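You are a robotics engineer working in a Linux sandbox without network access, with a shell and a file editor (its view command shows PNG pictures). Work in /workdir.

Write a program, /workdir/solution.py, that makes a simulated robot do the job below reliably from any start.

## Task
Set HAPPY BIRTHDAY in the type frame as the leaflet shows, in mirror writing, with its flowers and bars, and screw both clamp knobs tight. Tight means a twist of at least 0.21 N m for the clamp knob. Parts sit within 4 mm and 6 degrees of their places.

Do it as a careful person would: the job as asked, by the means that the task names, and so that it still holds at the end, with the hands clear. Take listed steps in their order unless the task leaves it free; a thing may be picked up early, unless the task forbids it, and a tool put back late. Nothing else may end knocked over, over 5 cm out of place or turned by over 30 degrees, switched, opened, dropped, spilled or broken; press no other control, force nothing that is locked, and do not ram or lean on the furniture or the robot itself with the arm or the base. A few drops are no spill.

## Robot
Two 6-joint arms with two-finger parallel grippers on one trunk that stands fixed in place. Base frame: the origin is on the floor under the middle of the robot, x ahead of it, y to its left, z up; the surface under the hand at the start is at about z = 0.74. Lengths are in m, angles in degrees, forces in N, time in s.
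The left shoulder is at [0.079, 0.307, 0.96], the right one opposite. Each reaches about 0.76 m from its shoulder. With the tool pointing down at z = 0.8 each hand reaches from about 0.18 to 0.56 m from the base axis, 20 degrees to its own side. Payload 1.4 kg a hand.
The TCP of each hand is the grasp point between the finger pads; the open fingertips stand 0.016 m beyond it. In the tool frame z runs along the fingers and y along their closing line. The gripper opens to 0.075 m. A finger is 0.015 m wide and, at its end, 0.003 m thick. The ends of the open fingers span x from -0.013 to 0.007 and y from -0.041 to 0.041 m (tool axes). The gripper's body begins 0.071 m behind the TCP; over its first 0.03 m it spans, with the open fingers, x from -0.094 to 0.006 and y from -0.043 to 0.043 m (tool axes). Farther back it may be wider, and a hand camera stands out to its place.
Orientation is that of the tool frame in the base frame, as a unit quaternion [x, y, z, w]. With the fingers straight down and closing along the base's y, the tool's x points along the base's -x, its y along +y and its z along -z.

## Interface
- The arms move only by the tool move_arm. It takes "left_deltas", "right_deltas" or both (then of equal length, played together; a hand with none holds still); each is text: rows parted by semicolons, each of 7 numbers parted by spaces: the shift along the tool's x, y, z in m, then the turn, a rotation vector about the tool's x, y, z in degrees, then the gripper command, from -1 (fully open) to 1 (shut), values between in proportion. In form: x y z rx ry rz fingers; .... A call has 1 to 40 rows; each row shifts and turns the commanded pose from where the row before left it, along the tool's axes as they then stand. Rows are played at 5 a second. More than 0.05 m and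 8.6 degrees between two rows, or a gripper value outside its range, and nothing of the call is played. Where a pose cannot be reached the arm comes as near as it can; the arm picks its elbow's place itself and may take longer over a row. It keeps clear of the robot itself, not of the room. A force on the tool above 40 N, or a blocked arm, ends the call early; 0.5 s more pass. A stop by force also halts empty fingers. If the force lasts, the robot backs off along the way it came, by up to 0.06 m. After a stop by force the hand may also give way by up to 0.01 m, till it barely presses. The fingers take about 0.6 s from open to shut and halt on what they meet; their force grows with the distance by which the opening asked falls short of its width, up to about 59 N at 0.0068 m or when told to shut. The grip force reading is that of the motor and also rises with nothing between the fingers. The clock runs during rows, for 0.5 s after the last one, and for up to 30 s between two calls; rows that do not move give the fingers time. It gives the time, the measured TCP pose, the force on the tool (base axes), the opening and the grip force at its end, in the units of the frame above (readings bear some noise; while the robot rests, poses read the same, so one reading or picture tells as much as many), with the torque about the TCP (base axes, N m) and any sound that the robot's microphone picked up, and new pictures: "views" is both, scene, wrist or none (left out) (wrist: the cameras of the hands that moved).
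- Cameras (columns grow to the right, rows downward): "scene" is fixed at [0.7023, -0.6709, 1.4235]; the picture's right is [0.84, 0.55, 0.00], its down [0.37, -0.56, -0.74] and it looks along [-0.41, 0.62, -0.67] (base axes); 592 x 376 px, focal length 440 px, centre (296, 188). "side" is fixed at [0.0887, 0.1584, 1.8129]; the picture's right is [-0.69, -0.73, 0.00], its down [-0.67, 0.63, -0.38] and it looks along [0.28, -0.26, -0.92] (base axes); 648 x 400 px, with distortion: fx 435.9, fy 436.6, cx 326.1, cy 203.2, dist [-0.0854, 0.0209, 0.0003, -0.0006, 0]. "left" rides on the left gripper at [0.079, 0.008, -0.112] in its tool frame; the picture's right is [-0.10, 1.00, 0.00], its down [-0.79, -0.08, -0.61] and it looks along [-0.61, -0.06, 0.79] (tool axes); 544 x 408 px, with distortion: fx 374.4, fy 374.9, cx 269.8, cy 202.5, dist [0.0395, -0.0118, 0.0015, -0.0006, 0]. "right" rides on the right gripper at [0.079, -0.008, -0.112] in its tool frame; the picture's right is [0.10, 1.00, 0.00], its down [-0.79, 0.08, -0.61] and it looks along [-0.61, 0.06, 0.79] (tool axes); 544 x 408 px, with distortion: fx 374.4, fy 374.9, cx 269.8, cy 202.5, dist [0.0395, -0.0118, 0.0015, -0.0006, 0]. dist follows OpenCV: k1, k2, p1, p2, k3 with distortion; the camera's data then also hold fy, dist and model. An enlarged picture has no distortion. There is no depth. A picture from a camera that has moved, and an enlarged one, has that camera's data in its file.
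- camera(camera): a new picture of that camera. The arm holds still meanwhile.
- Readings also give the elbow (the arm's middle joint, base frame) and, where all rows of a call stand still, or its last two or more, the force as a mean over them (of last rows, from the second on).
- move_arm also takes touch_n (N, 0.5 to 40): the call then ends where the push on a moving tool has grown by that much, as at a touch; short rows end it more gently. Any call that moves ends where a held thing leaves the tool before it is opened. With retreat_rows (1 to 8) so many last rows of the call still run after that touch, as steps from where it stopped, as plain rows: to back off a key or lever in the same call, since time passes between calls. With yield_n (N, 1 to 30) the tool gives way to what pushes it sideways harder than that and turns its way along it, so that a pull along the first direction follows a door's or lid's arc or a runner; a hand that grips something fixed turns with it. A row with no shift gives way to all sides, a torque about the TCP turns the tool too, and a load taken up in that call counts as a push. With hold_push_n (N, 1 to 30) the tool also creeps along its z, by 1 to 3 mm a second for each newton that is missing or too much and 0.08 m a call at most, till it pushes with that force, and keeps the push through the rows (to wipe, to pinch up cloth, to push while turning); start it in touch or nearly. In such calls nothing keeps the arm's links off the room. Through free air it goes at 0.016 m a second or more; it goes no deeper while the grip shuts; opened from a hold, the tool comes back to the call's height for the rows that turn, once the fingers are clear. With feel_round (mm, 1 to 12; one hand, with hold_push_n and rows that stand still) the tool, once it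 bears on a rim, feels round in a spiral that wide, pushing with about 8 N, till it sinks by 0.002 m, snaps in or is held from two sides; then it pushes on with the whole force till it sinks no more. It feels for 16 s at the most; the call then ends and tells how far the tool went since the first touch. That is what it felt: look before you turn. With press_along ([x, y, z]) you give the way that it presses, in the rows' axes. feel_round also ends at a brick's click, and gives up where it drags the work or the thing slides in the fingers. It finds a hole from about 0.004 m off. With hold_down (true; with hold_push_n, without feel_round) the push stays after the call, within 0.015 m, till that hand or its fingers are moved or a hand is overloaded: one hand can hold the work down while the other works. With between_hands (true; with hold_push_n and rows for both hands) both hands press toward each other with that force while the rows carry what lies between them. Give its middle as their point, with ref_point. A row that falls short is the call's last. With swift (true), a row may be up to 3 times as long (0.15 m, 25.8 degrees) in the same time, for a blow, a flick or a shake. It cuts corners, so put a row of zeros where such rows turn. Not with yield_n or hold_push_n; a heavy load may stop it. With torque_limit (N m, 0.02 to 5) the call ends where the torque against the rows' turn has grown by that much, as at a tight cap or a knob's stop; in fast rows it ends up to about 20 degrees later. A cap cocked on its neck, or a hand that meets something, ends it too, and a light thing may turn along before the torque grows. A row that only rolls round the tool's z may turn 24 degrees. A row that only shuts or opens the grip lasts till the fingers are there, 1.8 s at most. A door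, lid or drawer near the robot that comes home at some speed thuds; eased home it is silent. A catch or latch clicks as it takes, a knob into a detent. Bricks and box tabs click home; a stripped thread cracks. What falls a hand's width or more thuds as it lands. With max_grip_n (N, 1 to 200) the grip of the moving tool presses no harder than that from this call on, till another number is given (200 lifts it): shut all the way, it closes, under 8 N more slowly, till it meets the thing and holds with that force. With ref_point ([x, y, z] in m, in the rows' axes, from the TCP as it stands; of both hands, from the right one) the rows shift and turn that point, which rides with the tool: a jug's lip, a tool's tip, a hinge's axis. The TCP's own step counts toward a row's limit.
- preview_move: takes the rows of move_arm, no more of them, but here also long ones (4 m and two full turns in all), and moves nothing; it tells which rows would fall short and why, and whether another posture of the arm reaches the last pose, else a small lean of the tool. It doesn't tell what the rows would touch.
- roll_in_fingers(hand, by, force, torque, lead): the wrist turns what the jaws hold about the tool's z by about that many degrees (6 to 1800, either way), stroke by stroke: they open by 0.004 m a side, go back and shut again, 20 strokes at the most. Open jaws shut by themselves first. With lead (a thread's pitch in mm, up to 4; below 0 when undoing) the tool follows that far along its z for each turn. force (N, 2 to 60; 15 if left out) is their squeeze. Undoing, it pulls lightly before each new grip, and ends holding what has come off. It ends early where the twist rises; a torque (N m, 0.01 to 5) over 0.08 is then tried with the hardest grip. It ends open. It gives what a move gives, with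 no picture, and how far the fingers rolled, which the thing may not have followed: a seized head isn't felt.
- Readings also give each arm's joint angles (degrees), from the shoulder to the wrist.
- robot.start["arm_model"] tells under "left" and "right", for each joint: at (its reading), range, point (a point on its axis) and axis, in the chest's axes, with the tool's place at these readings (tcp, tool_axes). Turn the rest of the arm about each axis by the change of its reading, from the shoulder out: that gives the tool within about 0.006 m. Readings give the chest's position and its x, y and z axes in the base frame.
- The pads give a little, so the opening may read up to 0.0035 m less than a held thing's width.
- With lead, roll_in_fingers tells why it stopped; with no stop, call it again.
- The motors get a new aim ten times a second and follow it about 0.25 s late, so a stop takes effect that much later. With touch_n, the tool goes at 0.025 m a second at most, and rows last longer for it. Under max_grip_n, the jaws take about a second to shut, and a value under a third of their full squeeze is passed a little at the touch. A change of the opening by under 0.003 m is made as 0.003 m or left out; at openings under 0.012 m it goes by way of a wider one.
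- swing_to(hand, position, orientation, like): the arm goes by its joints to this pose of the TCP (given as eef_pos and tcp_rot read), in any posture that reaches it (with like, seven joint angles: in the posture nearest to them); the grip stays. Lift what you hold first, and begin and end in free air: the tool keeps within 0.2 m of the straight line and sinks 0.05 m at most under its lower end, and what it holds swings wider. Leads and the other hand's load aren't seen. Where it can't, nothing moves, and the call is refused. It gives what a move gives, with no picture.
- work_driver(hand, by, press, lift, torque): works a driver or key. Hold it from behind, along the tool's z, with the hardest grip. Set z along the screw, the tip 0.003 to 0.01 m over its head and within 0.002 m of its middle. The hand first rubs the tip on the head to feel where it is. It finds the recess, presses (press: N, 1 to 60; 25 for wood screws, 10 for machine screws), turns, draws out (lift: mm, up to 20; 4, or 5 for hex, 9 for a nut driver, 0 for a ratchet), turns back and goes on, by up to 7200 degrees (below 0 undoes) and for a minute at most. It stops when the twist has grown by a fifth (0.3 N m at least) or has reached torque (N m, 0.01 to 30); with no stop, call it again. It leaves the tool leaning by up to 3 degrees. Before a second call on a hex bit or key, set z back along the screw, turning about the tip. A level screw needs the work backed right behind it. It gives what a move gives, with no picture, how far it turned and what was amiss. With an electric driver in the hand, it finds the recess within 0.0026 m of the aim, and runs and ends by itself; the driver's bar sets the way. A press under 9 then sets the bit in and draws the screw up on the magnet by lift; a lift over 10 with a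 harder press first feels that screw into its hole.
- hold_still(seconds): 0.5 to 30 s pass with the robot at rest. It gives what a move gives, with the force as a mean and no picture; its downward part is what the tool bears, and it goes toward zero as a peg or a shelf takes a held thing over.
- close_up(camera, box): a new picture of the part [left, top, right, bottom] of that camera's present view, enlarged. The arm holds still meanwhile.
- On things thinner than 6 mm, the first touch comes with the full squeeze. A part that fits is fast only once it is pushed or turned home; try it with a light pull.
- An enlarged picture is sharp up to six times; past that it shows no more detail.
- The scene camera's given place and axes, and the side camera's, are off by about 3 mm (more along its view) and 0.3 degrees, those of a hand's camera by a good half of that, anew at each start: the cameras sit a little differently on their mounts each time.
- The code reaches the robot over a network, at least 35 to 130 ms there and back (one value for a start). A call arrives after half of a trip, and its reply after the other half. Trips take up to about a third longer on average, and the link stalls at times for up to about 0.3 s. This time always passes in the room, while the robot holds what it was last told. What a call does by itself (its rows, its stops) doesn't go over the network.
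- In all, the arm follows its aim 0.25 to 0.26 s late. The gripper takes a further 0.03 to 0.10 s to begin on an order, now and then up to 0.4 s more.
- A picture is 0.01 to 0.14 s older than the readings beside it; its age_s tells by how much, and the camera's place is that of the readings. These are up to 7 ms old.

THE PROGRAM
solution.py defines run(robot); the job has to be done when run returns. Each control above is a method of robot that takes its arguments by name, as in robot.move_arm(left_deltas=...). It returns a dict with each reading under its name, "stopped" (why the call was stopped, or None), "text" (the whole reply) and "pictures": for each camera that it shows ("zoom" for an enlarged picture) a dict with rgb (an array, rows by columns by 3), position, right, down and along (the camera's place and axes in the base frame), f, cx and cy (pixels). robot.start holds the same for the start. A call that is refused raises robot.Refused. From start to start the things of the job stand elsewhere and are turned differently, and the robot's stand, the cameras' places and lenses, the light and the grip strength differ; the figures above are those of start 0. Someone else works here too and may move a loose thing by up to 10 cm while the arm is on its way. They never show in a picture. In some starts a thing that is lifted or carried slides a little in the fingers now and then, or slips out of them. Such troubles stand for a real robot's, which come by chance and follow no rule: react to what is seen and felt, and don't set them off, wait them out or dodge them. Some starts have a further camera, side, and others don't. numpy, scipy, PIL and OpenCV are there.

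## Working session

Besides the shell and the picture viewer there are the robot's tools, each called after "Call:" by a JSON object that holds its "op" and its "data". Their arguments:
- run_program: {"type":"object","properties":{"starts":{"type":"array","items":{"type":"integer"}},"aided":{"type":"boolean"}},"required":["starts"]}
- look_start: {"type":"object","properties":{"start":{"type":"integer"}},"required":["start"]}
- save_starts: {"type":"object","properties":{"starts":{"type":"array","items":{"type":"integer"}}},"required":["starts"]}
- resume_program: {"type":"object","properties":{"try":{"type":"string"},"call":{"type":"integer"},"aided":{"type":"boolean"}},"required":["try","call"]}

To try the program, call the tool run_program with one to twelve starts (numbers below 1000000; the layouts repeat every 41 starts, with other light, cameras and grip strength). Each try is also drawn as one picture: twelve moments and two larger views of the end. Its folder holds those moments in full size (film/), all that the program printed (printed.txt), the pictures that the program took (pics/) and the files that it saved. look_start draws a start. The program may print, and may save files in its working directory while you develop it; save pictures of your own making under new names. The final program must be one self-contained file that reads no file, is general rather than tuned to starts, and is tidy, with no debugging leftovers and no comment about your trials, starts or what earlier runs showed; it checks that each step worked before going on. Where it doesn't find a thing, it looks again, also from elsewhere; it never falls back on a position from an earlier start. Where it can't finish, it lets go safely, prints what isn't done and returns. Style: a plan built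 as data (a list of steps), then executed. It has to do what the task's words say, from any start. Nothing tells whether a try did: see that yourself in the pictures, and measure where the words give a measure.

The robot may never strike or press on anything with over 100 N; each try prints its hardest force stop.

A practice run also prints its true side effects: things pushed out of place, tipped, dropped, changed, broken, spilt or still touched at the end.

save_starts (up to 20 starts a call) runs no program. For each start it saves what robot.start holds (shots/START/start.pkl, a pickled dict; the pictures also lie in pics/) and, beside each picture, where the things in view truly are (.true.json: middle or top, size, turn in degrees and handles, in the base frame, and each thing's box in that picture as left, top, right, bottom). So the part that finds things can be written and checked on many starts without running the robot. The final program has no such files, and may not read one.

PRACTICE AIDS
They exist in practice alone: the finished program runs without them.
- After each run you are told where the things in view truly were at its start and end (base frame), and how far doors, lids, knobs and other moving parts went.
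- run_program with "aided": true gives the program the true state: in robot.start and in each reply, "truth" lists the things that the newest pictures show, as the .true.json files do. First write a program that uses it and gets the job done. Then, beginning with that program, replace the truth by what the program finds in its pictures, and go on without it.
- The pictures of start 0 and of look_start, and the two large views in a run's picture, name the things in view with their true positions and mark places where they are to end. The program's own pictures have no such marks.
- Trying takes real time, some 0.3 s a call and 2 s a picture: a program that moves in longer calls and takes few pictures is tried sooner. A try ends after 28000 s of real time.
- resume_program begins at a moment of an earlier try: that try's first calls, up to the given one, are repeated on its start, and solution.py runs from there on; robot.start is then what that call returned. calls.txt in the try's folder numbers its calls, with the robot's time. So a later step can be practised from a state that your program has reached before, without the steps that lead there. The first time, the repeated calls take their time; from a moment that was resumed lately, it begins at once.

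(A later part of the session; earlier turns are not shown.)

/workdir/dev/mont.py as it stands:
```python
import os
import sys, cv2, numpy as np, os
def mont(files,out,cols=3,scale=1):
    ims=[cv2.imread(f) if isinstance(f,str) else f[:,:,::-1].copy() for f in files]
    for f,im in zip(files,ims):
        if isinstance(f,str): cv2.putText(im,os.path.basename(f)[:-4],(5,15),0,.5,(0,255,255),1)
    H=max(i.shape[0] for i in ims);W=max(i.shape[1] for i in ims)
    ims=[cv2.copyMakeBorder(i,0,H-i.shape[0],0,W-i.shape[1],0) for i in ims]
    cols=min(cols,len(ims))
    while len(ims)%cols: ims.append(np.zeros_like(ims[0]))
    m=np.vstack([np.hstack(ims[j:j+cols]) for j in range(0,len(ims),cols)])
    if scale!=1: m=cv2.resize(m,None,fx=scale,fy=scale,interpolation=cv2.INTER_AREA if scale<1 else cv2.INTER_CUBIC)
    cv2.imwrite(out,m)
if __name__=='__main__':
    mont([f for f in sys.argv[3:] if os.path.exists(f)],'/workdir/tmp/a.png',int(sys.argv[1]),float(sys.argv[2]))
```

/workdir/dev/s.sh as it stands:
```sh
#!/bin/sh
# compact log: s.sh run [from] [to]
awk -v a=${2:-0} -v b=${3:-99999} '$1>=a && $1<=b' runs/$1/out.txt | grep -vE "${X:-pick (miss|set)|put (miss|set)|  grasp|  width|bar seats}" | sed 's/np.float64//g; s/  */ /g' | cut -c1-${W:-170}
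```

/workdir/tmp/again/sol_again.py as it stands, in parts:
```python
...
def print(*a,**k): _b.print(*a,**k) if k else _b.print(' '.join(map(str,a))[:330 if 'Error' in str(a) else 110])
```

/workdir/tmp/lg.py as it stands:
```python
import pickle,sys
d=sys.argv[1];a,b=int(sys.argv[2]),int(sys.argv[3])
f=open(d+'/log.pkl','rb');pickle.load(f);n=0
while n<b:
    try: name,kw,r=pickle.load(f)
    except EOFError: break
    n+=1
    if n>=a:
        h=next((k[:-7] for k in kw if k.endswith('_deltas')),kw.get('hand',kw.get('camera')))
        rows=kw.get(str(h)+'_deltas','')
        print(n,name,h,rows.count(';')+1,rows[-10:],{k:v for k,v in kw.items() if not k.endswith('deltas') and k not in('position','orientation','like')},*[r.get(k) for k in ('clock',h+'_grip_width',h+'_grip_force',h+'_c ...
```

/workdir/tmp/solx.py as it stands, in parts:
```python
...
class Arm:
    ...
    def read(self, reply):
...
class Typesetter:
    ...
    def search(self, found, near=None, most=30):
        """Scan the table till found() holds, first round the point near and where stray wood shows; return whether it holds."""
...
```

```bash
cd /workdir; cat tmp/sub.py; X='put set|pick set|put down|put miss' W=210 sh dev/s.sh 031_start10 770 1010 | head -120
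```

```text
def sub(f,a,b,n=1):
    f='/workdir/src/'+f;s=open(f).read();assert s.count(a)>=1,(f,a);assert n==0 or s.count(a)==1,('many',f,a);open(f,'w').write(s.replace(a,b))
def between(f,a,b,new):
    f='/workdir/src/'+f;s=open(f).read();i=s.index(a);j=s.index(b,i) if b else len(s);open(f,'w').write(s[:i]+new+s[j:])
 770 1254 grasp [(array([-0. , -0. , -0.3, -0. , 0.3, -0. ]), 0.71), (array([ 0.4, 0. , -0.9, -0. , 0.3, -0.1]), 0.71)]
 772 1256 grasp [(array([-0. , 0. , -0.2, -0. , 0.4, -0. ]), 0.79), (array([ 0.3, 0.1, -0.7, -0.1, 0.6, -0.1]), 0.71)]
 778 1265 lies True [ 0.2 0.2 0. -0. -0. -0. ]
 778 1265 == close up the second row
 778 1265 short [(0.3), (0.2), (0.2), (0.2), (0.3), (0.5), (0.3), (0.1)]
 778 1265 == lay the clamp bar
 778 1265 move clamp right cost 13.6 relay [ 0.665 -0.176] [-9.519 0. 33.699] [ 0.643 0. -0.766] 0.029699999999999997
 785 1280 pick miss True [-0.8 -1.7 -1.1 -0. 0.1 -0.1]
 787 1283 width 0.0112 0.0117 50.0
 788 1285 STOPPED move_arm stopped in row 8 (right hand): the held thing left the tool; the commanded pose is now the measured one
 788 1285 TROUBLE lay the clamp bar the clamp slipped from the fingers
 792 1290 locate clamp [ 0.654 -0.188 0.784] 0.54 [0.81]
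 794 1298 locate clamp [ 0.672 -0.182 0.763] 0.64 [0.79 0.75]
 796 1304 locate clamp [ 0.672 -0.182 0.763] 0.68 [0.79 0.75 0.73]
 798 1310 locate clamp [ 0.672 -0.182 0.763] 0.65 [0.79 0.75 0.73 0.59]
 798 1310 located clamp False [ 0.679 -0.186 0.761] [ 0.05 -0.74 0.68] -130 ([297, 237, 234, 234, 220, 216], 851)
 798 1310 righting ((26.9), 'right', 1.09, array([ 0.68, -0.17, -0.71]), array([ 0., -1., -0.]), array([ 0., -1., -0.]))
 802 1322 pick miss False [ 9.6 -0.7 21.5 -0.5 -3.7 -1. ]
 821 1343 TROUBLE lay the clamp bar the hand does not get to the clamp
 826 1350 locate clamp [ 0.678 -0.182 0.763] 0.53 [0.73]
 828 1358 locate clamp [ 0.678 -0.188 0.756] 0.61 [0.71 0.59]
 830 1363 locate clamp [ 0.762 -0.194 0.784] 0.63 [ nan 0.71 0.83]
 832 1370 locate clamp [ 0.672 -0.182 0.763] 0.66 [0.71 0.58 nan 0.69]
 834 1374 locate clamp [ 0.672 -0.188 0.763] 0.69 [0.72 0.57 nan 0.69 0.72]
 834 1374 located clamp False [ 0.681 -0.186 0.761] [ 0.06 -0.71 0.7 ] -128 ([592, 581, 573, 573, 560, 559], 997)
 834 1374 righting ((27.6), 'right', 1.09, array([ 0.71, -0.16, -0.69]), array([ 0., -1., -0.]), array([ 0., -1., -0.]))
 838 1387 pick miss False [10.6 -0.7 19.6 -0.3 -3.3 -1.2]
 855 1406 TROUBLE lay the clamp bar the hand does not get to the clamp
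 860 1413 locate clamp [ 0.678 -0.182 0.756] 0.58 [0.8]
 862 1421 locate clamp [ 0.678 -0.182 0.763] 0.69 [0.8 0.67]
 864 1428 locate clamp [ 0.678 -0.188 0.756] 0.73 [0.79 0.65 0.75]
 866 1432 locate clamp [ 0.678 -0.188 0.756] 0.74 [0.79 0.65 0.75 0.73]
 866 1432 located clamp False [ 0.682 -0.187 0.762] [ 0.05 -0.7 0.71] -128 ([1085, 1083, 1080, 1079, 1034, 1027], 1499)
 866 1432 righting ((26.7), 'right', 1.09, array([ 0.71, -0.16, -0.68]), array([ 0., -1., -0.]), array([ 0., -1., -0.]))
 870 1443 pick miss False [11.5 -0.4 21. -0.4 -3.6 -0.9]
 889 1464 TROUBLE lay the clamp bar the hand does not get to the clamp
 894 1471 locate clamp [ 0.678 -0.188 0.763] 0.58 [0.81]
 896 1475 locate clamp [ 0.678 -0.188 0.763] 0.71 [0.81 0.7 ]
 898 1481 locate clamp [ 0.678 -0.188 0.763] 0.73 [0.81 0.7 0.68]
 900 1486 locate clamp [ 0.678 -0.182 0.763] 0.75 [0.81 0.71 0.66 0.79]
 900 1486 located clamp False [ 0.677 -0.182 0.754] [ 0. 0.7 -0.71] -126 ([749, 747, 742, 703, 703, 700], 1197)
 900 1486 righting ((26.8), 'right', 1.09, array([ 0.71, -0.19, -0.68]), array([0., 1., 0.]), array([0., 1., 0.]))
 904 1502 pick miss True [ 9. -0.4 22.7 -0.6 -3.5 -1. ]
 921 1520 TROUBLE lay the clamp bar the hand does not get to the clamp
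 926 1528 locate clamp [ 0.654 -0.224 0.749] 0.51 [0.76]
 928 1535 locate clamp [ 0.69 -0.188 0.756] 0.58 [0.69 0.58]
 930 1540 locate clamp [ 0.69 -0.188 0.756] 0.66 [0.69 0.58 0.74]
 932 1544 locate clamp [ 0.762 -0.224 0.784] 0.67 [ nan nan 0.84 0.82]
 934 1550 locate clamp [ 0.774 -0.212 0.777] 0.69 [ nan nan 0.84 0.81 0.76]
 936 1554 locate clamp [ 0.774 -0.212 0.777] 0.69 [ nan nan 0.84 0.81 0.76 0.76]
 938 1558 locate clamp [ 0.684 -0.188 0.756] 0.7 [0.66 0.55 0.77 0.58 0.77 0.74 0.77]
 938 1558 located clamp False [ 0.691 -0.187 0.759] [ 0.03 -0.72 0.7 ] -126 ([812, 810, 807, 802, 777, 773], 1099)
 938 1558 righting ((29.7), 'right', 1.09, array([ 0.7 , -0.16, -0.69]), array([-0., -1., -0.]), array([-0., -1., -0.]))
 942 1573 pick miss False [10.2 -0.8 21.3 -0.2 -3.5 -1. ]
 955 1588 TROUBLE lay the clamp bar the hand does not get to the clamp
 960 1596 locate clamp [ 0.696 -0.188 0.756] 0.52 [0.72]
 962 1604 locate clamp [ 0.69 -0.188 0.756] 0.66 [0.7 0.69]
 964 1608 locate clamp [ 0.69 -0.188 0.756] 0.72 [0.7 0.69 0.74]
 966 1613 locate clamp [ 0.69 -0.188 0.756] 0.74 [0.7 0.69 0.74 0.73]
 968 1617 locate clamp [ 0.69 -0.188 0.756] 0.73 [0.7 0.69 0.74 0.73 0.67]
 970 1620 locate clamp [ 0.69 -0.188 0.756] 0.73 [0.7 0.69 0.74 0.73 0.67 0.72]
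 972 1625 locate clamp [ 0.69 -0.188 0.756] 0.74 [0.7 0.69 0.74 0.73 0.67 0.72 0.71]
 974 1629 locate clamp [ 0.69 -0.188 0.756] 0.74 [0.7 0.69 0.74 0.73 0.67 0.72 0.71 nan]
 976 1633 locate clamp [ 0.69 -0.188 0.756] 0.73 [0.7 0.69 0.74 0.73 0.67 0.72 0.71 nan 0.69]
 978 1637 locate clamp [ 0.69 -0.188 0.756] 0.73 [0.7 0.69 0.74 0.73 0.67 0.72 0.71 nan 0.69 0.66]
 980 1641 locate clamp [ 0.69 -0.188 0.756] 0.72 [0.7 0.69 0.74 0.73 0.67 0.72 0.71 nan 0.69 0.66 0.67]
 982 1644 locate clamp [ 0.69 -0.188 0.756] 0.73 [0.7 0.69 0.74 0.73 0.67 0.72 0.71 nan 0.69 0.66 0.67 0.71]
 982 1644 located clamp False [ 0.694 -0.187 0.76 ] [ 0.03 -0.77 0.64] -125 ([648, 641, 639, 639, 637, 632], 1421)
 982 1644 righting ((28.2), 'right', 1.09, array([ 0.66, -0.12, -0.74]), array([-0., -1., -0.]), array([-0., -1., -0.]))
 986 1655 pick miss False [11.3 1.4 22.4 0.1 -3.1 -0.1]
1005 1676 TROUBLE lay the clamp bar the hand does not get to the clamp
```

```bash
cd /workdir; python3 dev/mont.py 3 0.45 $(for n in 0783 0785 0792 0794 0796 0798 0800 0802 0826; do ls runs/031_start10/o$n.jpg; done); python3 tmp/lg.py runs/031_start10 783 806 | cut -c1-200
```

```text
783 camera right 1  {'camera': 'right'} None None None None None None
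784 move_arm right 7  0.2080000 {} 1280.5 0.0301 0.2 [-2.3, 0.4, 2.1] [0.01, 0.04, -0.06] None
785 camera right 1  {'camera': 'right'} None None None None None None
786 move_arm right 3  0.2080000 {} 1281.9 0.0301 0.0 [1.9, 0.3, 0.8] [-0.04, 0.04, -0.02] None
787 move_arm right 1  1.0000000 {'max_grip_n': 200} 1282.8 0.0112 50.0 [1.3, 1.1, -0.3] [-0.06, 0.07, -0.04] None
788 move_arm right 8  1.0000000 {} 1284.9 0.0 38.4 [0.6, -0.1, -2.0] [-0.02, -0.06, -0.05] stopped in row 8 (right hand): the held thing left the tool; the commanded pose is now the measured one
789 swing_to right 1  {'hand': 'right'} 1285.6 0.0 38.3 [0.7, 0.4, -0.2] [-0.01, 0.03, -0.01] None
790 move_arm right 2  1.0000000 {} 1286.6 0.0 38.2 [0.3, 0.7, -0.2] [0.01, 0.01, 0.01] None
791 move_arm right 15  1.0000000 {} 1290.5 0.0 38.1 [3.1, 2.1, -1.9] [0.09, 0.0, -0.05] None
792 camera right 1  {'camera': 'right'} None None None None None None
793 move_arm right 29  1.0000000 {} 1297.9 0.0 37.5 [4.6, 1.6, -1.2] [-0.04, 0.02, 0.02] None
794 camera right 1  {'camera': 'right'} None None None None None None
795 move_arm right 24  1.0000000 {} 1304.3 0.0 38.1 [-6.9, -0.2, -0.9] [-0.01, -0.02, -0.06] None
796 camera right 1  {'camera': 'right'} None None None None None None
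797 move_arm right 16  1.0000000 {} 1309.5 0.0 37.9 [-7.5, -2.7, -1.1] [0.02, -0.01, 0.01] None
798 camera right 1  {'camera': 'right'} None None None None None None
799 move_arm right 18  0.1253333 {} 1319.3 0.033 0.1 [0.2, -0.3, 1.1] [0.04, 0.06, -0.02] None
800 camera right 1  {'camera': 'right'} None None None None None None
801 move_arm right 10  0.1253333 {} 1322.0 0.0329 0.1 [-2.4, -0.1, 6.2] [0.01, 0.09, 0.03] None
802 camera right 1  {'camera': 'right'} None None None None None None
803 swing_to right 1  {'hand': 'right'} 1323.0 0.0329 0.1 [-1.7, -1.1, 0.7] [0.05, -0.01, 0.03] None
804 move_arm right 2  0.1253333 {} 1324.0 0.033 0.0 [-0.9, -0.7, 0.0] [0.03, -0.03, 0.02] None
805 move_arm right 4  0.1253333 {} 1325.3 0.0327 0.0 [-6.1, -2.1, 5.7] [0.02, -0.02, 0.0] None
806 move_arm right 4  0.1253333 {} 1326.8 0.0325 0.1 [-4.2, -2.4, 6.8] [-0.01, -0.02, -0.01] None
```

View /workdir/tmp/a.png

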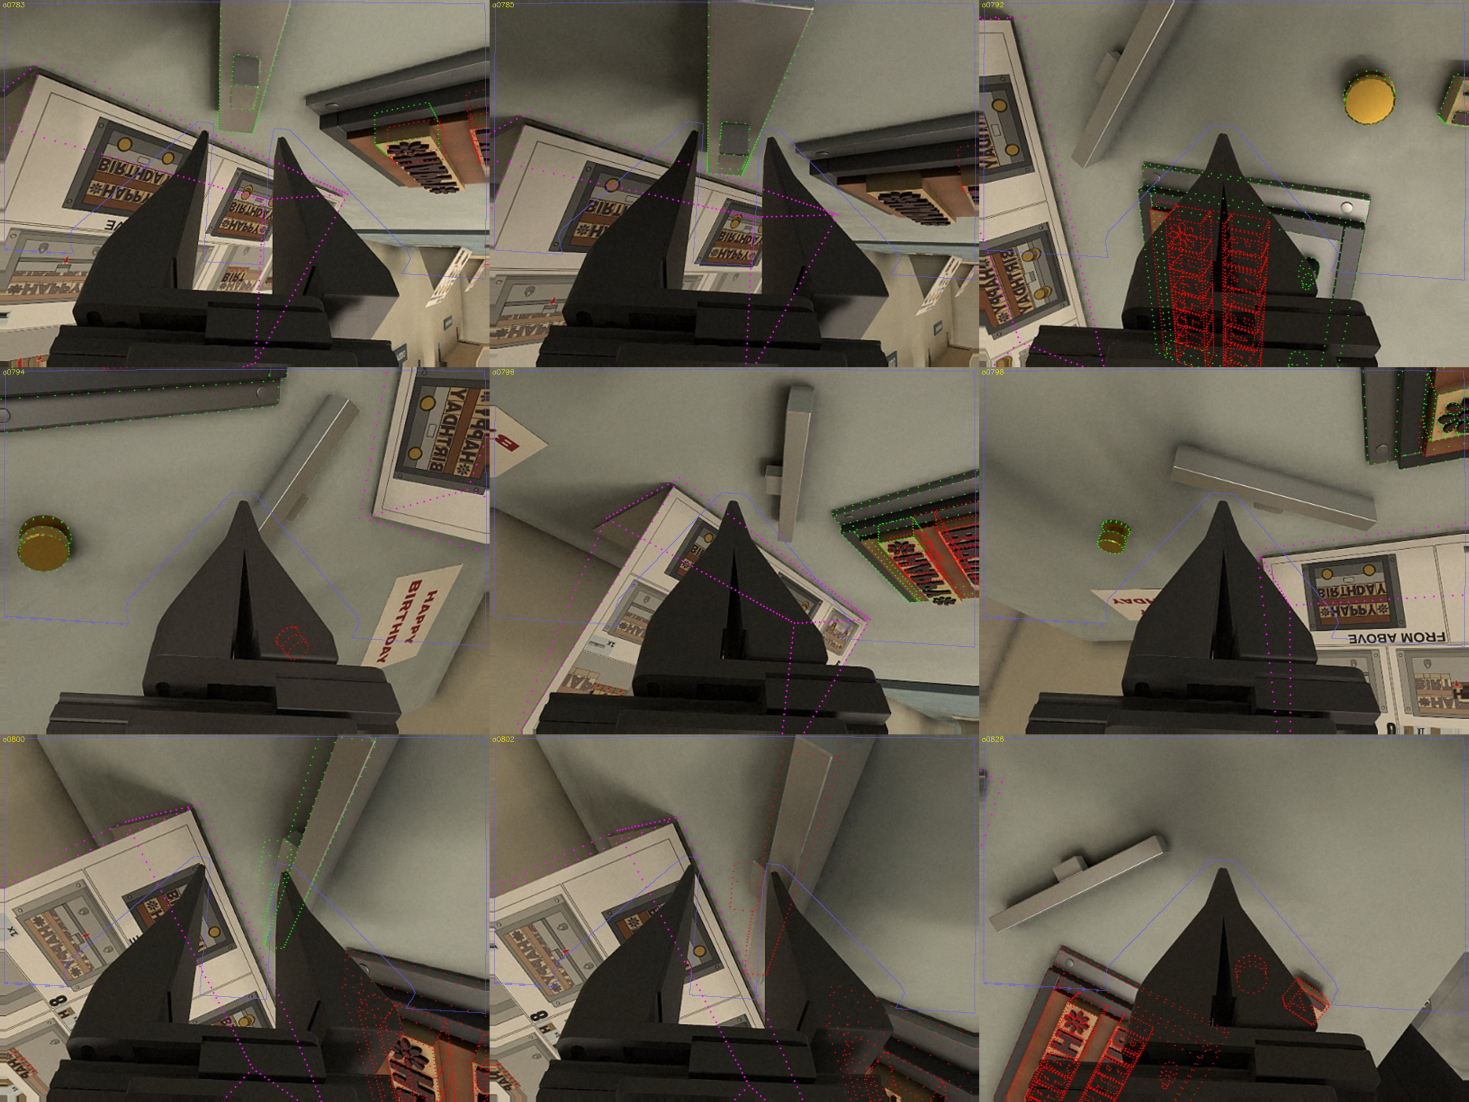

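```bash
cd /workdir; grep -H "slipped" runs/*/out.txt | grep TROUBLE | cut -c1-150; echo; for r in runs/03[01]_* runs/02[6-9]_*; do [ -f $r/out.txt ] && grep -H "move clamp" $r/out.txt | sed 's/  */ /g' | cut -c1-170; done
```

```text
runs/019_start6/out.txt: 691  1273 TROUBLE start knob 2 on its stud the knob slipped from the fingers
runs/019_start6/out.txt: 692  1274 TROUBLE start knob 2 on its stud the knob slipped from the fingers
runs/019_start6/out.txt: 693  1275 TROUBLE start knob 2 on its stud the knob slipped from the fingers
runs/019_start6/out.txt: 694  1276 TROUBLE start knob 2 on its stud the knob slipped from the fingers
runs/019_start6/out.txt: 695  1277 TROUBLE start knob 2 on its stud the knob slipped from the fingers
runs/019_start6/out.txt: 696  1277 TROUBLE start knob 2 on its stud the knob slipped from the fingers
runs/019_start6/out.txt: 697  1278 TROUBLE start knob 2 on its stud the knob slipped from the fingers
runs/019_start6/out.txt: 698  1279 TROUBLE let go the knob slipped from the fingers
runs/019_start6/out.txt: 699  1280 TROUBLE let go the knob slipped from the fingers
runs/019_start6/out.txt: 700  1281 TROUBLE let go the knob slipped from the fingers
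runs/019_start6/out.txt: 701  1281 TROUBLE let go the knob slipped from the fingers
runs/019_start6/out.txt: 702  1282 TROUBLE let go the knob slipped from the fingers
runs/019_start6/out.txt: 703  1283 TROUBLE let go the knob slipped from the fingers
runs/019_start6/out.txt: 704  1284 TROUBLE let go the knob slipped from the fingers
runs/019_start6/out.txt: 706  1285 TROUBLE take the hands clear the knob slipped from the fingers
runs/019_start6/out.txt: 707  1286 TROUBLE take the hands clear the knob slipped from the fingers
runs/019_start6/out.txt: 708  1287 TROUBLE take the hands clear the knob slipped from the fingers
runs/019_start6/out.txt: 709  1288 TROUBLE take the hands clear the knob slipped from the fingers
runs/019_start6/out.txt: 710  1289 TROUBLE take the hands clear the knob slipped from the fingers
runs/019_start6/out.txt: 711  1289 TROUBLE take the hands clear the knob slipped from the fingers
runs/019_start6/out.txt: 712  1290 TROUBLE take the hands clear the knob slipped from the fingers
runs/023_start10/out.txt: 363   660 TROUBLE lay spacing bar 1 the bar slipped from the fingers
runs/027_start4/out.txt: 705  1247 TROUBLE lay the clamp bar the clamp slipped from the fingers
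runs/027_start4/out.txt: 727  1305 TROUBLE lay the clamp bar the clamp slipped from the fingers
runs/027_start4/out.txt: 757  1366 TROUBLE lay the clamp bar the clamp slipped from the fingers
runs/031_start10/out.txt: 788  1285 TROUBLE lay the clamp bar the clamp slipped from the fingers

runs/030_start11/out.txt: 582 957 move clamp right cost 2.1 direct [ 0.438 -0.228] [ 0. 7.134 34.156] [-0. -0.5 -0.866] 0.0417
runs/030_start13/out.txt: 530 862 move clamp left cost 1.3 direct [ 0.486 -0.088] [ 0. 9.519 32.699] [-0. -0.643 -0.766] 0.0417
runs/030_start14/out.txt: 507 841 move clamp right cost 0.1 direct [ 0.319 -0.338] [ 0. 4.533 35.177] [-0. -0.342 -0.94 ] 0.0417
runs/030_start15/out.txt: 491 819 move clamp right cost 3.9 direct [ 0.639 -0.178] [ 0. 9.519 32.699] [-0. -0.643 -0.766] 0.0417
runs/030_start6/out.txt: 522 883 move clamp right cost 1.5 direct [ 0.573 -0.156] [ 0. 7.134 34.156] [-0. -0.5 -0.866] 0.0417
runs/031_start10/out.txt: 778 1265 move clamp right cost 13.6 relay [ 0.665 -0.176] [-9.519 0. 33.699] [ 0.643 0. -0.766] 0.029699999999999997
runs/031_start12/out.txt: 608 970 move clamp right cost 1.3 direct [ 0.426 -0.274] [ 0. 4.533 35.177] [-0. -0.342 -0.94 ] 0.0417
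runs/031_start16/out.txt: 487 787 move clamp right cost 2.5 direct [ 0.519 -0.127] [ 0. 9.519 32.699] [-0. -0.643 -0.766] 0.0417
runs/031_start17/out.txt: 564 973 move clamp right cost 1.3 direct [ 0.561 -0.18 ] [ 0. 9.519 32.699] [-0. -0.643 -0.766] 0.0417
runs/031_start18/out.txt: 546 916 move clamp right cost 2.5 direct [ 0.59 -0.162] [ 0. 9.519 32.699] [-0. -0.643 -0.766] 0.0417
runs/031_start19/out.txt: 537 868 move clamp right cost 0.1 direct [ 0.505 -0.439] [ 0. 4.533 35.177] [-0. -0.342 -0.94 ] 0.0417
runs/031_start4/out.txt: 757 1400 move clamp right cost 0.9 direct [ 0.611 -0.411] [ 0. 7.134 34.156] [-0. -0.5 -0.866] 0.0417
runs/026_start0/out.txt: 488 809 move clamp right cost 1.1 direct [ 0.381 -0.396] [ 0. 4.533 35.177] [-0. -0.342 -0.94 ] 0.0417
runs/026_start7/out.txt: 558 892 move clamp right cost 1.6 direct [ 0.42 -0.348] [ 0. 7.134 34.156] [-0. -0.5 -0.866] 0.0417
runs/026_start8/out.txt: 492 826 move clamp right cost 18.5 relay rough [ 0.17 -0.115] [-0. -9.996 32.333] [ 0. 0.574 -0.819] 0.0417
runs/026_start8/out.txt: 508 849 move clamp right cost 18.8 relay rough [ 0.171 -0.115] [-0. -9.996 32.333] [ 0. 0.574 -0.819] 0.0417
runs/026_start8/out.txt: 529 880 move clamp left cost 2.6 direct [0.263 0.051] [-0. -1. 35.8] [ 0. 0. -1.] 0.0417
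runs/026_start9/out.txt: 499 804 move clamp right cost 1.1 direct [ 0.364 -0.394] [ 0. 4.533 35.177] [-0. -0.342 -0.94 ] 0.0417
runs/027_start17/out.txt: 846 1808 move clamp right cost 1.3 direct [ 0.561 -0.182] [ 0. 9.519 32.699] [-0. -0.643 -0.766] 0.0417
runs/027_start4/out.txt: 691 1226 move clamp right cost 0.8 direct [ 0.606 -0.416] [ 0. 7.134 34.156] [-0. -0.5 -0.866] 0.0417
runs/027_start4/out.txt: 721 1294 move clamp right cost 0.7 direct [ 0.61 -0.356] [ 0. 7.134 34.156] [-0. -0.5 -0.866] 0.0417
runs/027_start4/out.txt: 747 1352 move clamp right cost 0.9 direct [ 0.616 -0.36 ] [ 0. 7.134 34.156] [-0. -0.5 -0.866] 0.0417
```

```bash
cd /workdir; cat > tmp/c3.py <<'E'
import re,glob,numpy as np
for d in sorted(glob.glob('runs/03[01]_*')+glob.glob('runs/02[67]_*')):
    try: L=open(d+'/out.txt').read().splitlines()
    except: continue
    kind=None;out=[];force=[]
    for l in L:
        m=re.search(r' move (\S+)',l)
        if m: kind=m[1]
        m=re.search(r' width \S+ \S+ (\S+)',l)
        if m: force.append(float(m[1]))
        if '  grasp' in l:
            f=re.findall(r'array\(\[([^\]]*)\]\), ([0-9.]+)',l)
            if len(f)==2:
                (a,sa),(b,sb)=f;b=np.array([float(x) for x in b.split(',')])
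                if float(sb)>max(.55,float(sa)+.12): out.append((int(l.split()[0]),kind,b.tolist()))
    print(d,'force %.0f'%np.median(force or [0]),out[:8])
E
python3 tmp/c3.py | cut -c1-420; X='put set|pick set|put down' W=170 sh dev/s.sh 027_start4 691 760 | grep -vE 'scan|locate'
```

```text
runs/026_start0 force 59 [(305, 'I', [1.7, 0.1, -4.1, -0.1, -2.0, 0.1]), (392, 'H', [0.5, 0.3, 1.9, 0.0, 2.8, 0.0]), (618, 'knob', [-1.0, -0.1, -0.6, -0.0, 1.2, 0.0])]
runs/026_start7 force 56 [(373, 'R', [0.8, 0.1, -2.1, -0.0, -1.7, 0.1]), (705, 'knob', [1.0, -0.0, -0.4, -0.0, -1.1, 0.0]), (707, 'knob', [-0.4, -0.1, -0.1, 0.0, 1.6, -0.0])]
runs/026_start8 force 60 [(155, 'P', [1.9, 0.3, -5.8, -0.1, -2.9, 0.1]), (159, 'P', [-0.6, -0.1, 2.6, -0.0, 2.8, -0.0]), (247, '*', [2.8, 0.1, -2.4, -0.0, -0.5, 0.0]), (309, 'B', [0.6, -0.1, -1.5, -0.0, -1.2, 0.0]), (353, 'R', [2.0, -1.3, -4.7, -0.1, -2.0, -0.1]), (429, 'D', [-1.9, 0.1, 0.3, -0.1, -3.6, 0.1])]
runs/026_start9 force 51 [(266, 'B', [0.4, 0.2, -1.5, -0.1, -1.2, 0.2]), (309, 'I', [-0.6, 0.2, 0.5, 0.0, -0.7, -0.0]), (330, 'R', [1.2, -0.4, -3.0, 0.2, -1.9, -0.1])]
runs/027_start10 force 50 [(228, 'H', [0.8, -0.2, -4.0, 0.1, -4.9, -0.1]), (315, 'P', [0.4, -0.1, -4.2, -0.0, -4.9, 0.0]), (321, 'P', [0.5, 0.1, 4.1, 0.0, 11.4, -0.1]), (345, 'Y', [0.4, -0.2, -1.8, 0.1, -2.0, -0.2]), (515, 'R', [0.9, 0.2, -3.2, -0.0, -0.4, 0.0]), (519, 'R', [0.6, 0.1, 1.1, -0.1, -0.1, 0.0]), (531, 'R', [1.6, 0.2, -4.7, -0.1, -4.4, 0.1]), (564, 'R', [1.5, 0.3, -4.2, -0.1, -4.3, 0.1])]
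runs/027_start17 force 50 [(129, 'H', [0.9, 0.3, -4.3, -0.1, -3.5, 0.1]), (264, '*', [3.8, 0.1, 1.2, 0.0, 1.6, -0.1]), (268, '*', [1.2, -0.1, 1.9, -0.1, 6.7, 0.1]), (287, 'bar', [1.2, 0.0, 7.6, -0.1, 1.1, -0.0]), (368, 'R', [1.4, 0.1, -3.8, -0.0, -4.5, -0.1]), (419, 'H', [-8.2, 0.0, -1.2, -0.1, -4.1, 0.1]), (444, 'D', [0.2, -0.0, -1.2, 0.0, -3.6, -0.0]), (515, 'Y', [2.1, 0.3, 1.0, -0.0, 4.2, 0.0])]
runs/027_start19 force 55 [(116, '*', [2.2, 0.3, -3.4, 0.0, -0.9, -0.1]), (137, 'H', [2.0, 0.7, -5.1, 0.0, -2.6, -0.0]), (143, 'H', [-0.7, -0.5, 2.8, -0.0, 3.3, -0.1]), (184, 'P', [0.5, -0.5, -1.0, 0.1, -0.0, -0.1])]
runs/027_start4 force 52 [(75, None, [-0.3, 0.3, 0.8, 0.7, 4.7, -0.2]), (186, None, [-2.4, 0.2, -2.0, 0.0, -1.0, -0.0]), (284, 'H', [1.0, -0.8, -2.9, 0.0, -4.1, -0.1]), (371, 'P', [1.6, 0.1, -4.9, -0.1, -5.4, 0.2]), (377, 'P', [0.5, -0.0, 1.2, -0.1, 4.5, 0.0]), (398, 'Y', [3.8, 0.0, 2.4, 0.1, 10.3, -0.1]), (428, '*', [2.0, -0.3, 1.4, 0.1, 7.3, -0.2]), (549, 'R', [2.6, -0.6, -2.8, 0.2, -3.4, -0.3])]
runs/030_start11 force 54 [(246, '*', [2.7, 0.3, -4.6, -0.1, 0.0, -0.0]), (327, 'I', [2.3, 0.2, -3.0, -0.1, -1.6, 0.1]), (366, 'R', [2.6, 0.4, -4.8, -0.1, -0.6, 0.2]), (370, 'R', [-2.1, -0.2, 3.0, 0.1, -0.7, -0.2]), (486, 'A', [1.4, 0.5, -2.4, -0.1, 0.3, -0.1])]
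runs/030_start12 force 52 [(38, None, [0.5, -0.0, 1.1, 0.1, 5.5, -0.1]), (158, 'P', [2.3, 0.6, -6.1, -0.0, -5.0, 0.1]), (212, 'P', [0.8, -0.2, 0.1, 0.0, 6.1, -0.1])]
runs/030_start13 force 50 [(158, 'P', [1.4, 0.2, -5.8, -0.0, -5.0, 0.0]), (376, 'R', [0.6, 0.2, -1.8, 0.0, -2.3, 0.1]), (444, 'D', [0.6, 0.0, -3.6, 0.0, -5.0, 0.0])]
runs/030_start14 force 54 [(409, 'D', [0.2, 0.0, -1.3, -0.0, -1.1, 0.1]), (445, 'A', [0.3, -0.0, -2.5, 0.0, -2.3, 0.0])]
runs/030_start15 force 53 []
runs/030_start6 force 58 [(190, 'Y', [0.8, -0.2, -2.4, -0.1, -1.6, 0.1]), (214, '*', [0.9, 0.1, -2.3, 0.0, -1.5, 0.1]), (512, 'Y', [0.5, -0.2, -2.6, 0.0, -1.8, -0.0]), (540, 'clamp', [0.7, -0.0, 3.8, 0.0, 1.1, -0.1])]
runs/031_start10 force 50 [(139, 'bar', [6.4, 1.3, -1.0, -0.4, 2.1, -0.7]), (195, 'bar', [5.0, 1.1, -0.0, -0.3, 2.2, -0.6]), (242, 'bar', [6.7, 0.7, -0.0, -0.1, 2.4, -0.3]), (262, 'bar', [4.5, -0.1, -2.4, 0.0, 1.8, -0.1]), (327, 'H', [2.2, -2.9, -6.1, 0.0, -3.1, -0.3]), (331, 'H', [2.4, 1.1, -3.4, 0.1, 1.2, 0.1]), (374, 'P', [2.4, -0.8, -6.1, 0.0, -3.3, -0.1]), (412, 'P', [0.9, -0.5, -4.7, 0.0, -5.2, -0.2])]
runs/031_start12 force 52 [(51, None, [0.8, 0.2, 0.7, 0.0, 4.8, -0.0]), (170, 'P', [0.5, 0.1, 2.2, 0.1, 7.1, -0.1]), (188, 'P', [0.8, 0.1, 0.3, 0.0, 5.7, -0.0]), (295, 'bar', [-3.2, 0.2, 0.3, -0.1, -1.2, -0.2]), (428, 'R', [0.6, 0.2, -1.8, 0.1, -0.4, -0.1]), (760, 'knob', [-0.3, -0.2, -0.9, 0.0, 1.2, -0.0])]
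runs/031_start16 force 52 [(85, 'H', [0.7, -0.0, -1.7, -0.1, 1.0, 0.1]), (129, 'P', [1.8, -0.2, -4.5, -0.0, -3.4, -0.0]), (135, 'P', [-0.9, 0.2, 4.8, -0.1, 6.6, 0.1]), (283, 'I', [1.2, 0.2, 1.3, -0.1, 14.9, 0.2]), (320, 'R', [0.7, 0.1, -1.6, 0.1, -0.3, -0.1]), (393, 'D', [0.5, -0.3, -2.1, -0.0, -2.0, -0.0])]
runs/031_start17 force 50 [(182, 'H', [0.8, 0.3, -3.3, -0.0, -4.4, 0.0]), (313, '*', [1.6, 0.2, 1.1, 0.1, 7.5, -0.1]), (418, 'R', [1.4, 0.2, -3.6, 0.0, -4.6, -0.1]), (460, 'H', [0.6, 0.4, -0.0, 0.1, 3.0, -0.0]), (462, 'H', [0.3, -0.2, -1.9, 0.1, -2.6, -0.1]), (486, 'D', [-2.5, 0.2, -4.3, 0.0, -3.9, 0.0]), (507, 'D', [0.5, 0.4, 0.8, 0.0, 3.8, -0.0]), (842, 'knob', [-2.1, 0.2, 0.5, -0.0, -1.4, 0.1])]
runs/031_start18 force 59 [(47, None, [1.3, 0.6, 0.8, 0.0, 5.1, 0.1]), (314, 'B', [0.4, 0.3, -2.1, -0.0, -2.1, 0.1]), (437, 'H', [1.8, -0.6, -4.6, 0.0, -2.9, -0.1]), (703, 'knob', [1.2, 0.2, -0.7, -0.0, -0.7, 0.0])]
runs/031_start19 force 55 [(49, None, [1.6, 0.1, 0.5, 0.1, 5.2, -0.2]), (161, 'P', [1.2, -0.0, -0.9, 0.2, 0.6, -0.2])]
runs/031_start4 force 52 [(72, None, [-2.0, -0.2, 1.2, -0.3, 2.1, 0.5]), (92, None, [-0.2, -0.0, 1.3, -0.1, 5.4, 0.1]), (152, None, [4.6, 0.2, 0.4, -0.1, -1.1, 0.1]), (321, 'A', [0.4, -0.0, -3.3, 0.1, -2.9, -0.2]), (328, 'A', [0.6, -0.1, 3.1, -0.1, 8.9, 0.0]), (370, 'P', [1.8, -0.3, -5.6, 0.1, -4.8, -0.3]), (598, 'R', [0.3, -0.1, -1.3, 0.0, -0.7, -0.0]), (658, 'H', [1.8, 0.1, -4.7, -0.0, -5.0, 0.0])]
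 691 1226 lies True [ 0.2 2.3 0. 0. -0. 0.7]
 691 1226 == close up the second row
 691 1226 short [(0.2), (0.2), (0.1), (0.2), (0.1), (0.4), (0.2), (0.3)]
 691 1226 == lay the clamp bar
 691 1226 move clamp right cost 0.8 direct [ 0.606 -0.416] [ 0. 7.134 34.156] [-0. -0.5 -0.866] 0.0417
 697 1236 pick miss True [-1.5 -1.6 -0.7 0.2 -0. -0.1]
 702 1242 width 0.0231 0.0237 51.6
 704 1244 grasp [(array([ 0.9, 0.2, 1.1, -0.2, 0.5, 0.4]), 0.87), (array([ 0.8, 0.1, 1.3, -0.4, 0.8, 0.4]), 0.86)]
 705 1247 STOPPED move_arm stopped in row 6 (right hand): the held thing left the tool; the commanded pose is now the measured one
 705 1247 TROUBLE lay the clamp bar the clamp slipped from the fingers
 721 1294 move clamp right cost 0.7 direct [ 0.61 -0.356] [ 0. 7.134 34.156] [-0. -0.5 -0.866] 0.0417
 725 1301 pick miss True [-0.1 0.3 0.6 0.1 0. 0.1]
 726 1303 width 0.0234 0.0237 51.6
 727 1305 STOPPED move_arm stopped in row 8 (right hand): the held thing left the tool; the commanded pose is now the measured one
 727 1305 TROUBLE lay the clamp bar the clamp slipped from the fingers
 747 1352 move clamp right cost 0.9 direct [ 0.616 -0.36 ] [ 0. 7.134 34.156] [-0. -0.5 -0.866] 0.0417
 751 1358 pick miss True [-1.3 0.2 1.7 -0.1 0.2 0.1]
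 754 1362 width 0.0234 0.0237 51.8
 756 1364 grasp [(array([ 1.8, -0.2, 0.9, 0.1, 0.9, 0.1]), 0.92), (array([ 1.8, -0.2, 1.1, 0.1, 1.1, 0.1]), 0.92)]
 757 1366 STOPPED move_arm stopped in row 7 (right hand): the held thing left the tool; the commanded pose is now the measured one
 757 1366 TROUBLE lay the clamp bar the clamp slipped from the fingers
```

```bash
cd /workdir; cat > tmp/c4.py <<'E'
import re,glob,numpy as np
for d in sorted(glob.glob('runs/03[01]_*')+glob.glob('runs/02[67]_*')):
    try: L=open(d+'/out.txt').read().splitlines()
    except: continue
    kind=None;out=[]
    for l in L:
        m=re.search(r' move (\S+)',l)
        if m: kind=m[1]
        if '  grasp' in l and kind=='clamp':
            f=re.findall(r'array\(\[([^\]]*)\]\), ([0-9.]+)',l)
            if len(f)==2:
                (a,sa),(b,sb)=f;b=np.array([float(x) for x in b.split(',')])
                out.append((int(l.split()[1]),b[[0,2,4]].tolist()))
    print(d[5:],out[:6])
E
python3 tmp/c4.py | cut -c1-250;  python3 tmp/lg.py runs/027_start4 700 706 | cut -c1-200;python3 tmp/lg.py runs/027_start4 725 728 | cut -c1-200; python3 tmp/lg.py runs/027_start4 754 758 | cut -c1-200; cat runs/027_start4/printed.txt | tail -5; grep -n "" runs/031_start10/calls.txt | sed -n '788,790p' | cut -c1-600
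```

```text
026_start0 [(826, [-1.1, 0.2, 1.1]), (830, [-1.6, 0.4, -2.6]), (832, [-1.5, 0.4, -2.7]), (835, [-1.4, 0.2, -2.5])]
026_start7 [(908, [-0.9, 0.8, 1.0]), (912, [-0.9, 0.7, 1.1]), (914, [-0.8, 0.4, 1.1]), (918, [-0.8, 0.6, 1.0])]
026_start8 [(894, [-1.4, 0.9, -0.8]), (897, [-0.8, -0.4, -1.1]), (899, [-0.9, -0.1, -1.0]), (901, [-1.4, 1.0, -0.9])]
026_start9 [(820, [-1.5, 1.1, -2.3]), (824, [-0.9, 0.7, 1.5]), (826, [-1.5, 1.2, -2.2]), (829, [-1.4, 1.1, -2.1])]
027_start10 []
027_start17 [(1821, [0.2, 1.1, 0.3]), (1824, [0.2, 1.0, 0.3]), (1826, [0.1, 1.1, -0.1]), (1828, [-0.2, 1.7, -2.2])]
027_start19 []
027_start4 [(1244, [0.8, 1.3, 0.8]), (1364, [1.8, 1.1, 1.1])]
030_start11 [(974, [-0.2, 0.7, 0.8]), (977, [-0.7, 1.3, -1.8]), (979, [-0.7, 1.3, -1.9]), (981, [-0.6, 1.4, -1.8])]
030_start12 []
030_start13 [(874, [-0.1, 0.3, 0.9]), (878, [-0.0, 0.3, 1.1]), (880, [-0.1, 0.2, 0.8]), (882, [-0.4, 0.9, -1.3])]
030_start14 [(855, [-1.1, 0.9, -1.7]), (859, [-0.6, 0.4, 1.8]), (861, [-1.2, 0.8, -1.8]), (863, [-1.1, 0.8, -1.7])]
030_start15 [(839, [-0.5, 0.3, -1.1]), (843, [-0.5, 0.1, 0.3]), (845, [-0.4, -0.0, 0.1]), (847, [-0.5, 0.1, -0.0])]
030_start6 [(902, [-1.6, 0.8, 0.2]), (906, [0.6, 3.8, 1.1]), (908, [0.6, 3.7, 0.9]), (911, [0.7, 3.8, 1.1])]
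031_start10 []
031_start12 [(987, [-0.4, 0.2, 1.4]), (991, [-0.8, 0.5, -1.8]), (993, [-0.8, 0.5, -1.9]), (995, [-0.8, 0.5, -1.9])]
031_start16 [(805, [0.2, -0.1, 0.5]), (808, [0.2, -0.1, 0.7]), (810, [0.3, -0.1, 0.7]), (812, [-0.2, 0.7, -2.0])]
031_start17 [(988, [1.5, 0.3, 1.2]), (991, [1.4, 0.4, 1.2]), (993, [1.4, 0.4, 1.4]), (995, [1.3, 0.6, 0.2])]
031_start18 [(936, [-0.8, 1.3, -0.0]), (940, [-0.7, 1.1, 0.1]), (942, [-0.8, 1.2, -0.1]), (944, [-0.7, 1.1, -0.4])]
031_start19 [(881, [-0.7, 0.5, 1.7]), (885, [-0.5, 0.3, 1.9]), (887, [-0.5, 0.2, 1.8]), (889, [-0.5, 0.2, 1.8])]
031_start4 [(1414, [1.0, 0.4, 0.7]), (1418, [1.0, 0.3, 0.8]), (1420, [1.1, 0.3, 0.8]), (1422, [1.1, 0.2, 0.8])]
700 move_arm right 3 -0.1120000 {} 1239.6 0.042 0.1 [-0.4, -0.7, 0.4] [0.03, 0.06, 0.0] None
701 move_arm right 3 -0.1120000 {} 1240.9 0.042 0.1 [0.4, 0.2, -0.4] [0.01, 0.07, -0.07] None
702 move_arm right 1  1.0000000 {'max_grip_n': 200} 1242.0 0.0231 51.6 [-0.1, -0.6, 0.0] [-0.02, -0.03, -0.05] None
703 move_arm right 8  1.0000000 {} 1244.2 0.0231 51.8 [0.7, -0.6, -3.7] [0.01, -0.04, -0.01] None
704 camera right 1  {'camera': 'right'} None None None None None None
705 move_arm right 15  1.0000000 {} 1246.8 0.0 36.2 [-0.2, 0.1, -0.4] [-0.02, -0.01, -0.03] stopped in row 6 (right hand): the held thing left the tool; the commanded pose is now the measured one
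706 swing_to right 1  {'hand': 'right'} 1247.6 0.0 36.0 [1.4, 0.8, -0.2] [-0.03, 0.02, 0.0] None
725 camera right 1  {'camera': 'right'} None None None None None None
726 move_arm right 1  1.0000000 {'max_grip_n': 200} 1302.6 0.0234 51.6 [-0.8, 1.0, 4.7] [0.0, 0.13, -0.13] None
727 move_arm right 8  1.0000000 {} 1304.9 0.0 25.5 [0.4, 0.4, -2.2] [-0.01, -0.06, -0.02] stopped in row 8 (right hand): the held thing left the tool; the commanded pose is now the measured one
728 swing_to right 1  {'hand': 'right'} 1305.7 0.0 25.1 [-0.4, 0.3, -0.9] [-0.02, -0.03, -0.01] None
754 move_arm right 1  1.0000000 {'max_grip_n': 200} 1361.5 0.0234 51.8 [-4.8, 0.0, 0.3] [0.03, -0.08, 0.02] None
755 move_arm right 8  1.0000000 {} 1363.7 0.0234 52.0 [-0.8, 0.9, -4.6] [0.0, -0.04, -0.01] None
756 camera right 1  {'camera': 'right'} None None None None None None
757 move_arm right 14  1.0000000 {} 1366.5 0.0 27.4 [0.2, 0.3, -0.3] [-0.01, 0.01, 0.0] stopped in row 7 (right hand): the held thing left the tool; the commanded pose is now the measured one
758 swing_to right 1  {'hand': 'right'} 1367.3 0.0 28.6 [0.5, 0.7, -0.2] [0.01, -0.03, -0.01] None
Stopped: the hand does not get to the clamp. Not done: lay the clamp bar; start knob 1 on its stud; screw knob
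1306 s
788:788 1284.9 s move_arm
789:789 1285.6 s swing_to
790:790 1286.6 s move_arm
```

```bash
cd /workdir; grep -H "located" runs/*/out.txt | sed 's/  */ /g' | cut -c1-190; cat dev/drop.py dev/resume.py; cat tmp/hook.py
```

```text
runs/022_start6/out.txt: 706 1309 located knob False [0.386 0.025 0.777] [0.03 0.39 0.92] 71 ([340, 340, 340, 304, 304, 304], 630)
runs/022_start6/out.txt: 732 1364 located knob True [0.292 0.093 0.754] [0. 1. 0.] -50 ([501, 501, 500, 500, 484, 484], 512)
runs/023_start10/out.txt: 375 693 located bar True [0.642 0.008 0.755] [0. 1. 0.] -101 ([2248, 2248, 2241, 2241, 2205, 2205], 2410)
runs/023_start3/out.txt: 181 347 located * True [0.35 0.075 0.75 ] [0. 0. 1.] 151 ([1001, 953, 953, 792, 747, 747], 1006)
runs/023_start3/out.txt: 277 499 located * True [ 0.45 -0.224 0.75 ] [0. 0. 1.] 60 ([1027, 1027, 949, 807, 807, 746], 1027)
runs/023_start4/out.txt: 384 685 located bar True [ 0.511 -0.431 0.747] [0. 0. 1.] -131 ([1630, 1630, 1629, 1629, 1628, 1628], 1634)
runs/027_start17/out.txt: 590 1113 located clamp False [0.462 0.066 0.752] [ 0.01 -1. 0.08] 90 ([23, -26, -43, -55, -63, -93], 113)
runs/027_start17/out.txt: 725 1467 located clamp False [0.467 0.049 0.75 ] [0. 0. 1.] 90 ([274, 271, 268, 250, 246, 217], 536)
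runs/027_start17/out.txt: 785 1633 located clamp False [ 0.573 -0.105 0.767] [ 0.01 0.11 -0.99] -132 ([-38, -194, -222, -227, -231, -235], 0)
runs/027_start17/out.txt: 840 1790 located clamp True [ 0.562 -0.184 0.754] [0. 0. 1.] -87 ([1356, 1343, 1342, 1142, 1132, 1125], 1396)
runs/027_start19/out.txt: 333 650 located * False [0.706 0.189 0.784] [-0.81 -0.53 -0.25] 172 ([245, 245, 245, 245, 243, 243], 353)
runs/027_start19/out.txt: 366 728 located * False [0.715 0.192 0.785] [-0.72 -0.09 0.69] -149 ([58, 58, 53, 52, 52, 50], 99)
runs/027_start19/out.txt: 445 904 located * False [ 0.498 -0.028 0.752] [ 0.04 0.12 -0.99] -145 ([-59, -71, -96, -101, -102, -123], 1)
runs/027_start19/out.txt: 492 1024 located * False [ 0.486 -0.014 0.759] [-0.21 0.92 -0.34] -86 ([-49, -49, -52, -69, -70, -70], -25)
runs/027_start19/out.txt: 555 1188 located * False [ 0.511 -0.014 0.753] [-0.05 -0.01 -1. ] 154 ([-54, -61, -67, -67, -69, -69], -11)
runs/027_start19/out.txt: 617 1341 located * False [ 0.494 -0.005 0.755] [-0.04 -0.84 -0.54] 115 ([-68, -78, -78, -86, -92, -94], -31)
runs/027_start19/out.txt: 676 1495 located * False [ 0.51 -0.022 0.756] [-0.07 0.01 1. ] 137 ([-13, -33, -62, -63, -70, -72], -6)
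runs/027_start19/out.txt: 729 1636 located * False [ 0.505 -0.027 0.756] [-0.07 0.13 -0.99] -119 ([-46, -56, -79, -86, -98, -104], -7)
runs/027_start4/out.txt: 715 1273 located clamp True [ 0.612 -0.359 0.754] [0. 0. 1.] -112 ([1917, 1914, 1909, 1866, 1862, 1861], 2037)
runs/027_start4/out.txt: 737 1324 located clamp True [ 0.621 -0.363 0.754] [0. 0. 1.] -116 ([2174, 2170, 2168, 2123, 2121, 2117], 2176)
runs/027_start4/out.txt: 771 1396 located clamp False [ 0.649 -0.296 0.759] [-0.03 -0.73 0.69] -111 ([1516, 1508, 1504, 1371, 1367, 1367], 1771)
runs/027_start4/out.txt: 788 1433 located clamp False [ 0.636 -0.302 0.753] [-0.05 0.68 -0.73] -119 ([1189, 1173, 1161, 1152, 1148, 1147], 1617)
runs/027_start4/out.txt: 807 1475 located clamp False [ 0.652 -0.306 0.76 ] [-0.01 -0.78 0.63] -110 ([1415, 1402, 1391, 1379, 1376, 1376], 1728)
runs/027_start4/out.txt: 824 1517 located clamp False [ 0.644 -0.302 0.752] [ 0.06 0.65 -0.76] -103 ([1317, 1306, 1304, 1252, 1251, 1247], 1638)
runs/030_start11/out.txt: 533 867 located Y True [0.395 0.172 0.756] [0. 0. 1.] -89 ([654, 478, 477, 475, 475, 428], 658)
runs/030_start11/out.txt: 558 917 located Y True [0.325 0.25 0.75 ] [0. 0. 1.] 91 ([882, 881, 721, 697, 697, 697], 882)
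runs/031_start10/out.txt: 798 1310 located clamp False [ 0.679 -0.186 0.761] [ 0.05 -0.74 0.68] -130 ([297, 237, 234, 234, 220, 216], 851)
runs/031_start10/out.txt: 834 1374 located clamp False [ 0.681 -0.186 0.761] [ 0.06 -0.71 0.7 ] -128 ([592, 581, 573, 573, 560, 559], 997)
runs/031_start10/out.txt: 866 1432 located clamp False [ 0.682 -0.187 0.762] [ 0.05 -0.7 0.71] -128 ([1085, 1083, 1080, 1079, 1034, 1027], 1499)
runs/031_start10/out.txt: 900 1486 located clamp False [ 0.677 -0.182 0.754] [ 0. 0.7 -0.71] -126 ([749, 747, 742, 703, 703, 700], 1197)
runs/031_start10/out.txt: 938 1558 located clamp False [ 0.691 -0.187 0.759] [ 0.03 -0.72 0.7 ] -126 ([812, 810, 807, 802, 777, 773], 1099)
runs/031_start10/out.txt: 982 1644 located clamp False [ 0.694 -0.187 0.76 ] [ 0.03 -0.77 0.64] -125 ([648, 641, 639, 639, 637, 632], 1421)

def _truth(job,kind,p):
    r=job.robot.camera(camera='scene')
    key={'*':'flower','bar':'spacing','knob':'knob','clamp':'lock'}.get(kind,'letter '+kind.lower())
    c=[t for t in r.get('truth',{}).get('things',[]) if key in t['name']] if isinstance(r.get('truth'),dict) else [t for t in r.get('truth',[]) if key in t['name']]
    job.log('   TRUTH',[(t['centre'],t['yaw'],t['tilt']) for t in c])
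def drop(job,kind,where,tilt):
    """dev only: take a thing, carry it and open the fingers in the air"""
    w=job.world
    seat={'bar':bar_seat(0,0,0),'knob':knob_seat(STUDS[0]),'clamp':clamp_seat(-.0334)}.get(kind) or block_seat(0,0,0.004,0.006,0)
    arm=job.take_for(kind,seat)
    for _ in range(200):
        R=rot(job.dice.uniform(-1,1)*Z)@rot(tilt*DEG*unit(job.dice.normal(size=3)*[1,1,0]))@arm.tool[:3,:3]
        T=pose(R,[*where,.75]);T=arm.above(T)
        if w.strain(arm.hand,T)<3: break
    else: T=arm.tool
    arm.travel(T);arm.fingers(.07);arm.dropped=kind;job.log('DROPPED',kind,T[:3,3])
    for _ in range(4):
        try: job.recover();break
        except Trouble as e: job.log('TROUBLE',e)
    job.log('FOUND' if job.search(lambda:not w.lacking()[kind],job.lost_at[kind],4) else 'LOST')

def run(robot):
    t0=_time.time();rec=_Rec(robot)
    try:
        job,k=_load(rec,open('/workdir/tmp/resume.txt').read().split()[0])
        for a in job.arms.values(): a.__dict__.setdefault('dropped',None)
        exec(open('/workdir/tmp/hook.py').read(),globals(),{'job':job,'k':k})
    except Exception: _log(rec,_tb.format_exc());print(_tb.format_exc()[-300:])
    print('%.0f s'%(_time.time()-t0))
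def steps(job,a,b):
    for step in PLAN[a:b]:
        job.log('==',step[0])
        t=carry_out(job,step)
        if t: print('stopped',t);return
r=job.robot.start
for a in job.arms.values(): a.read(job.robot.hold_still(seconds=0.5))
arm=job.arms['right'];arm.dropped='knob';arm.opening=0.0
job.world.remove(job.world.loose('knob')[0])
job.robot.n=694
job.recover()
steps(job,k,k+1)
```

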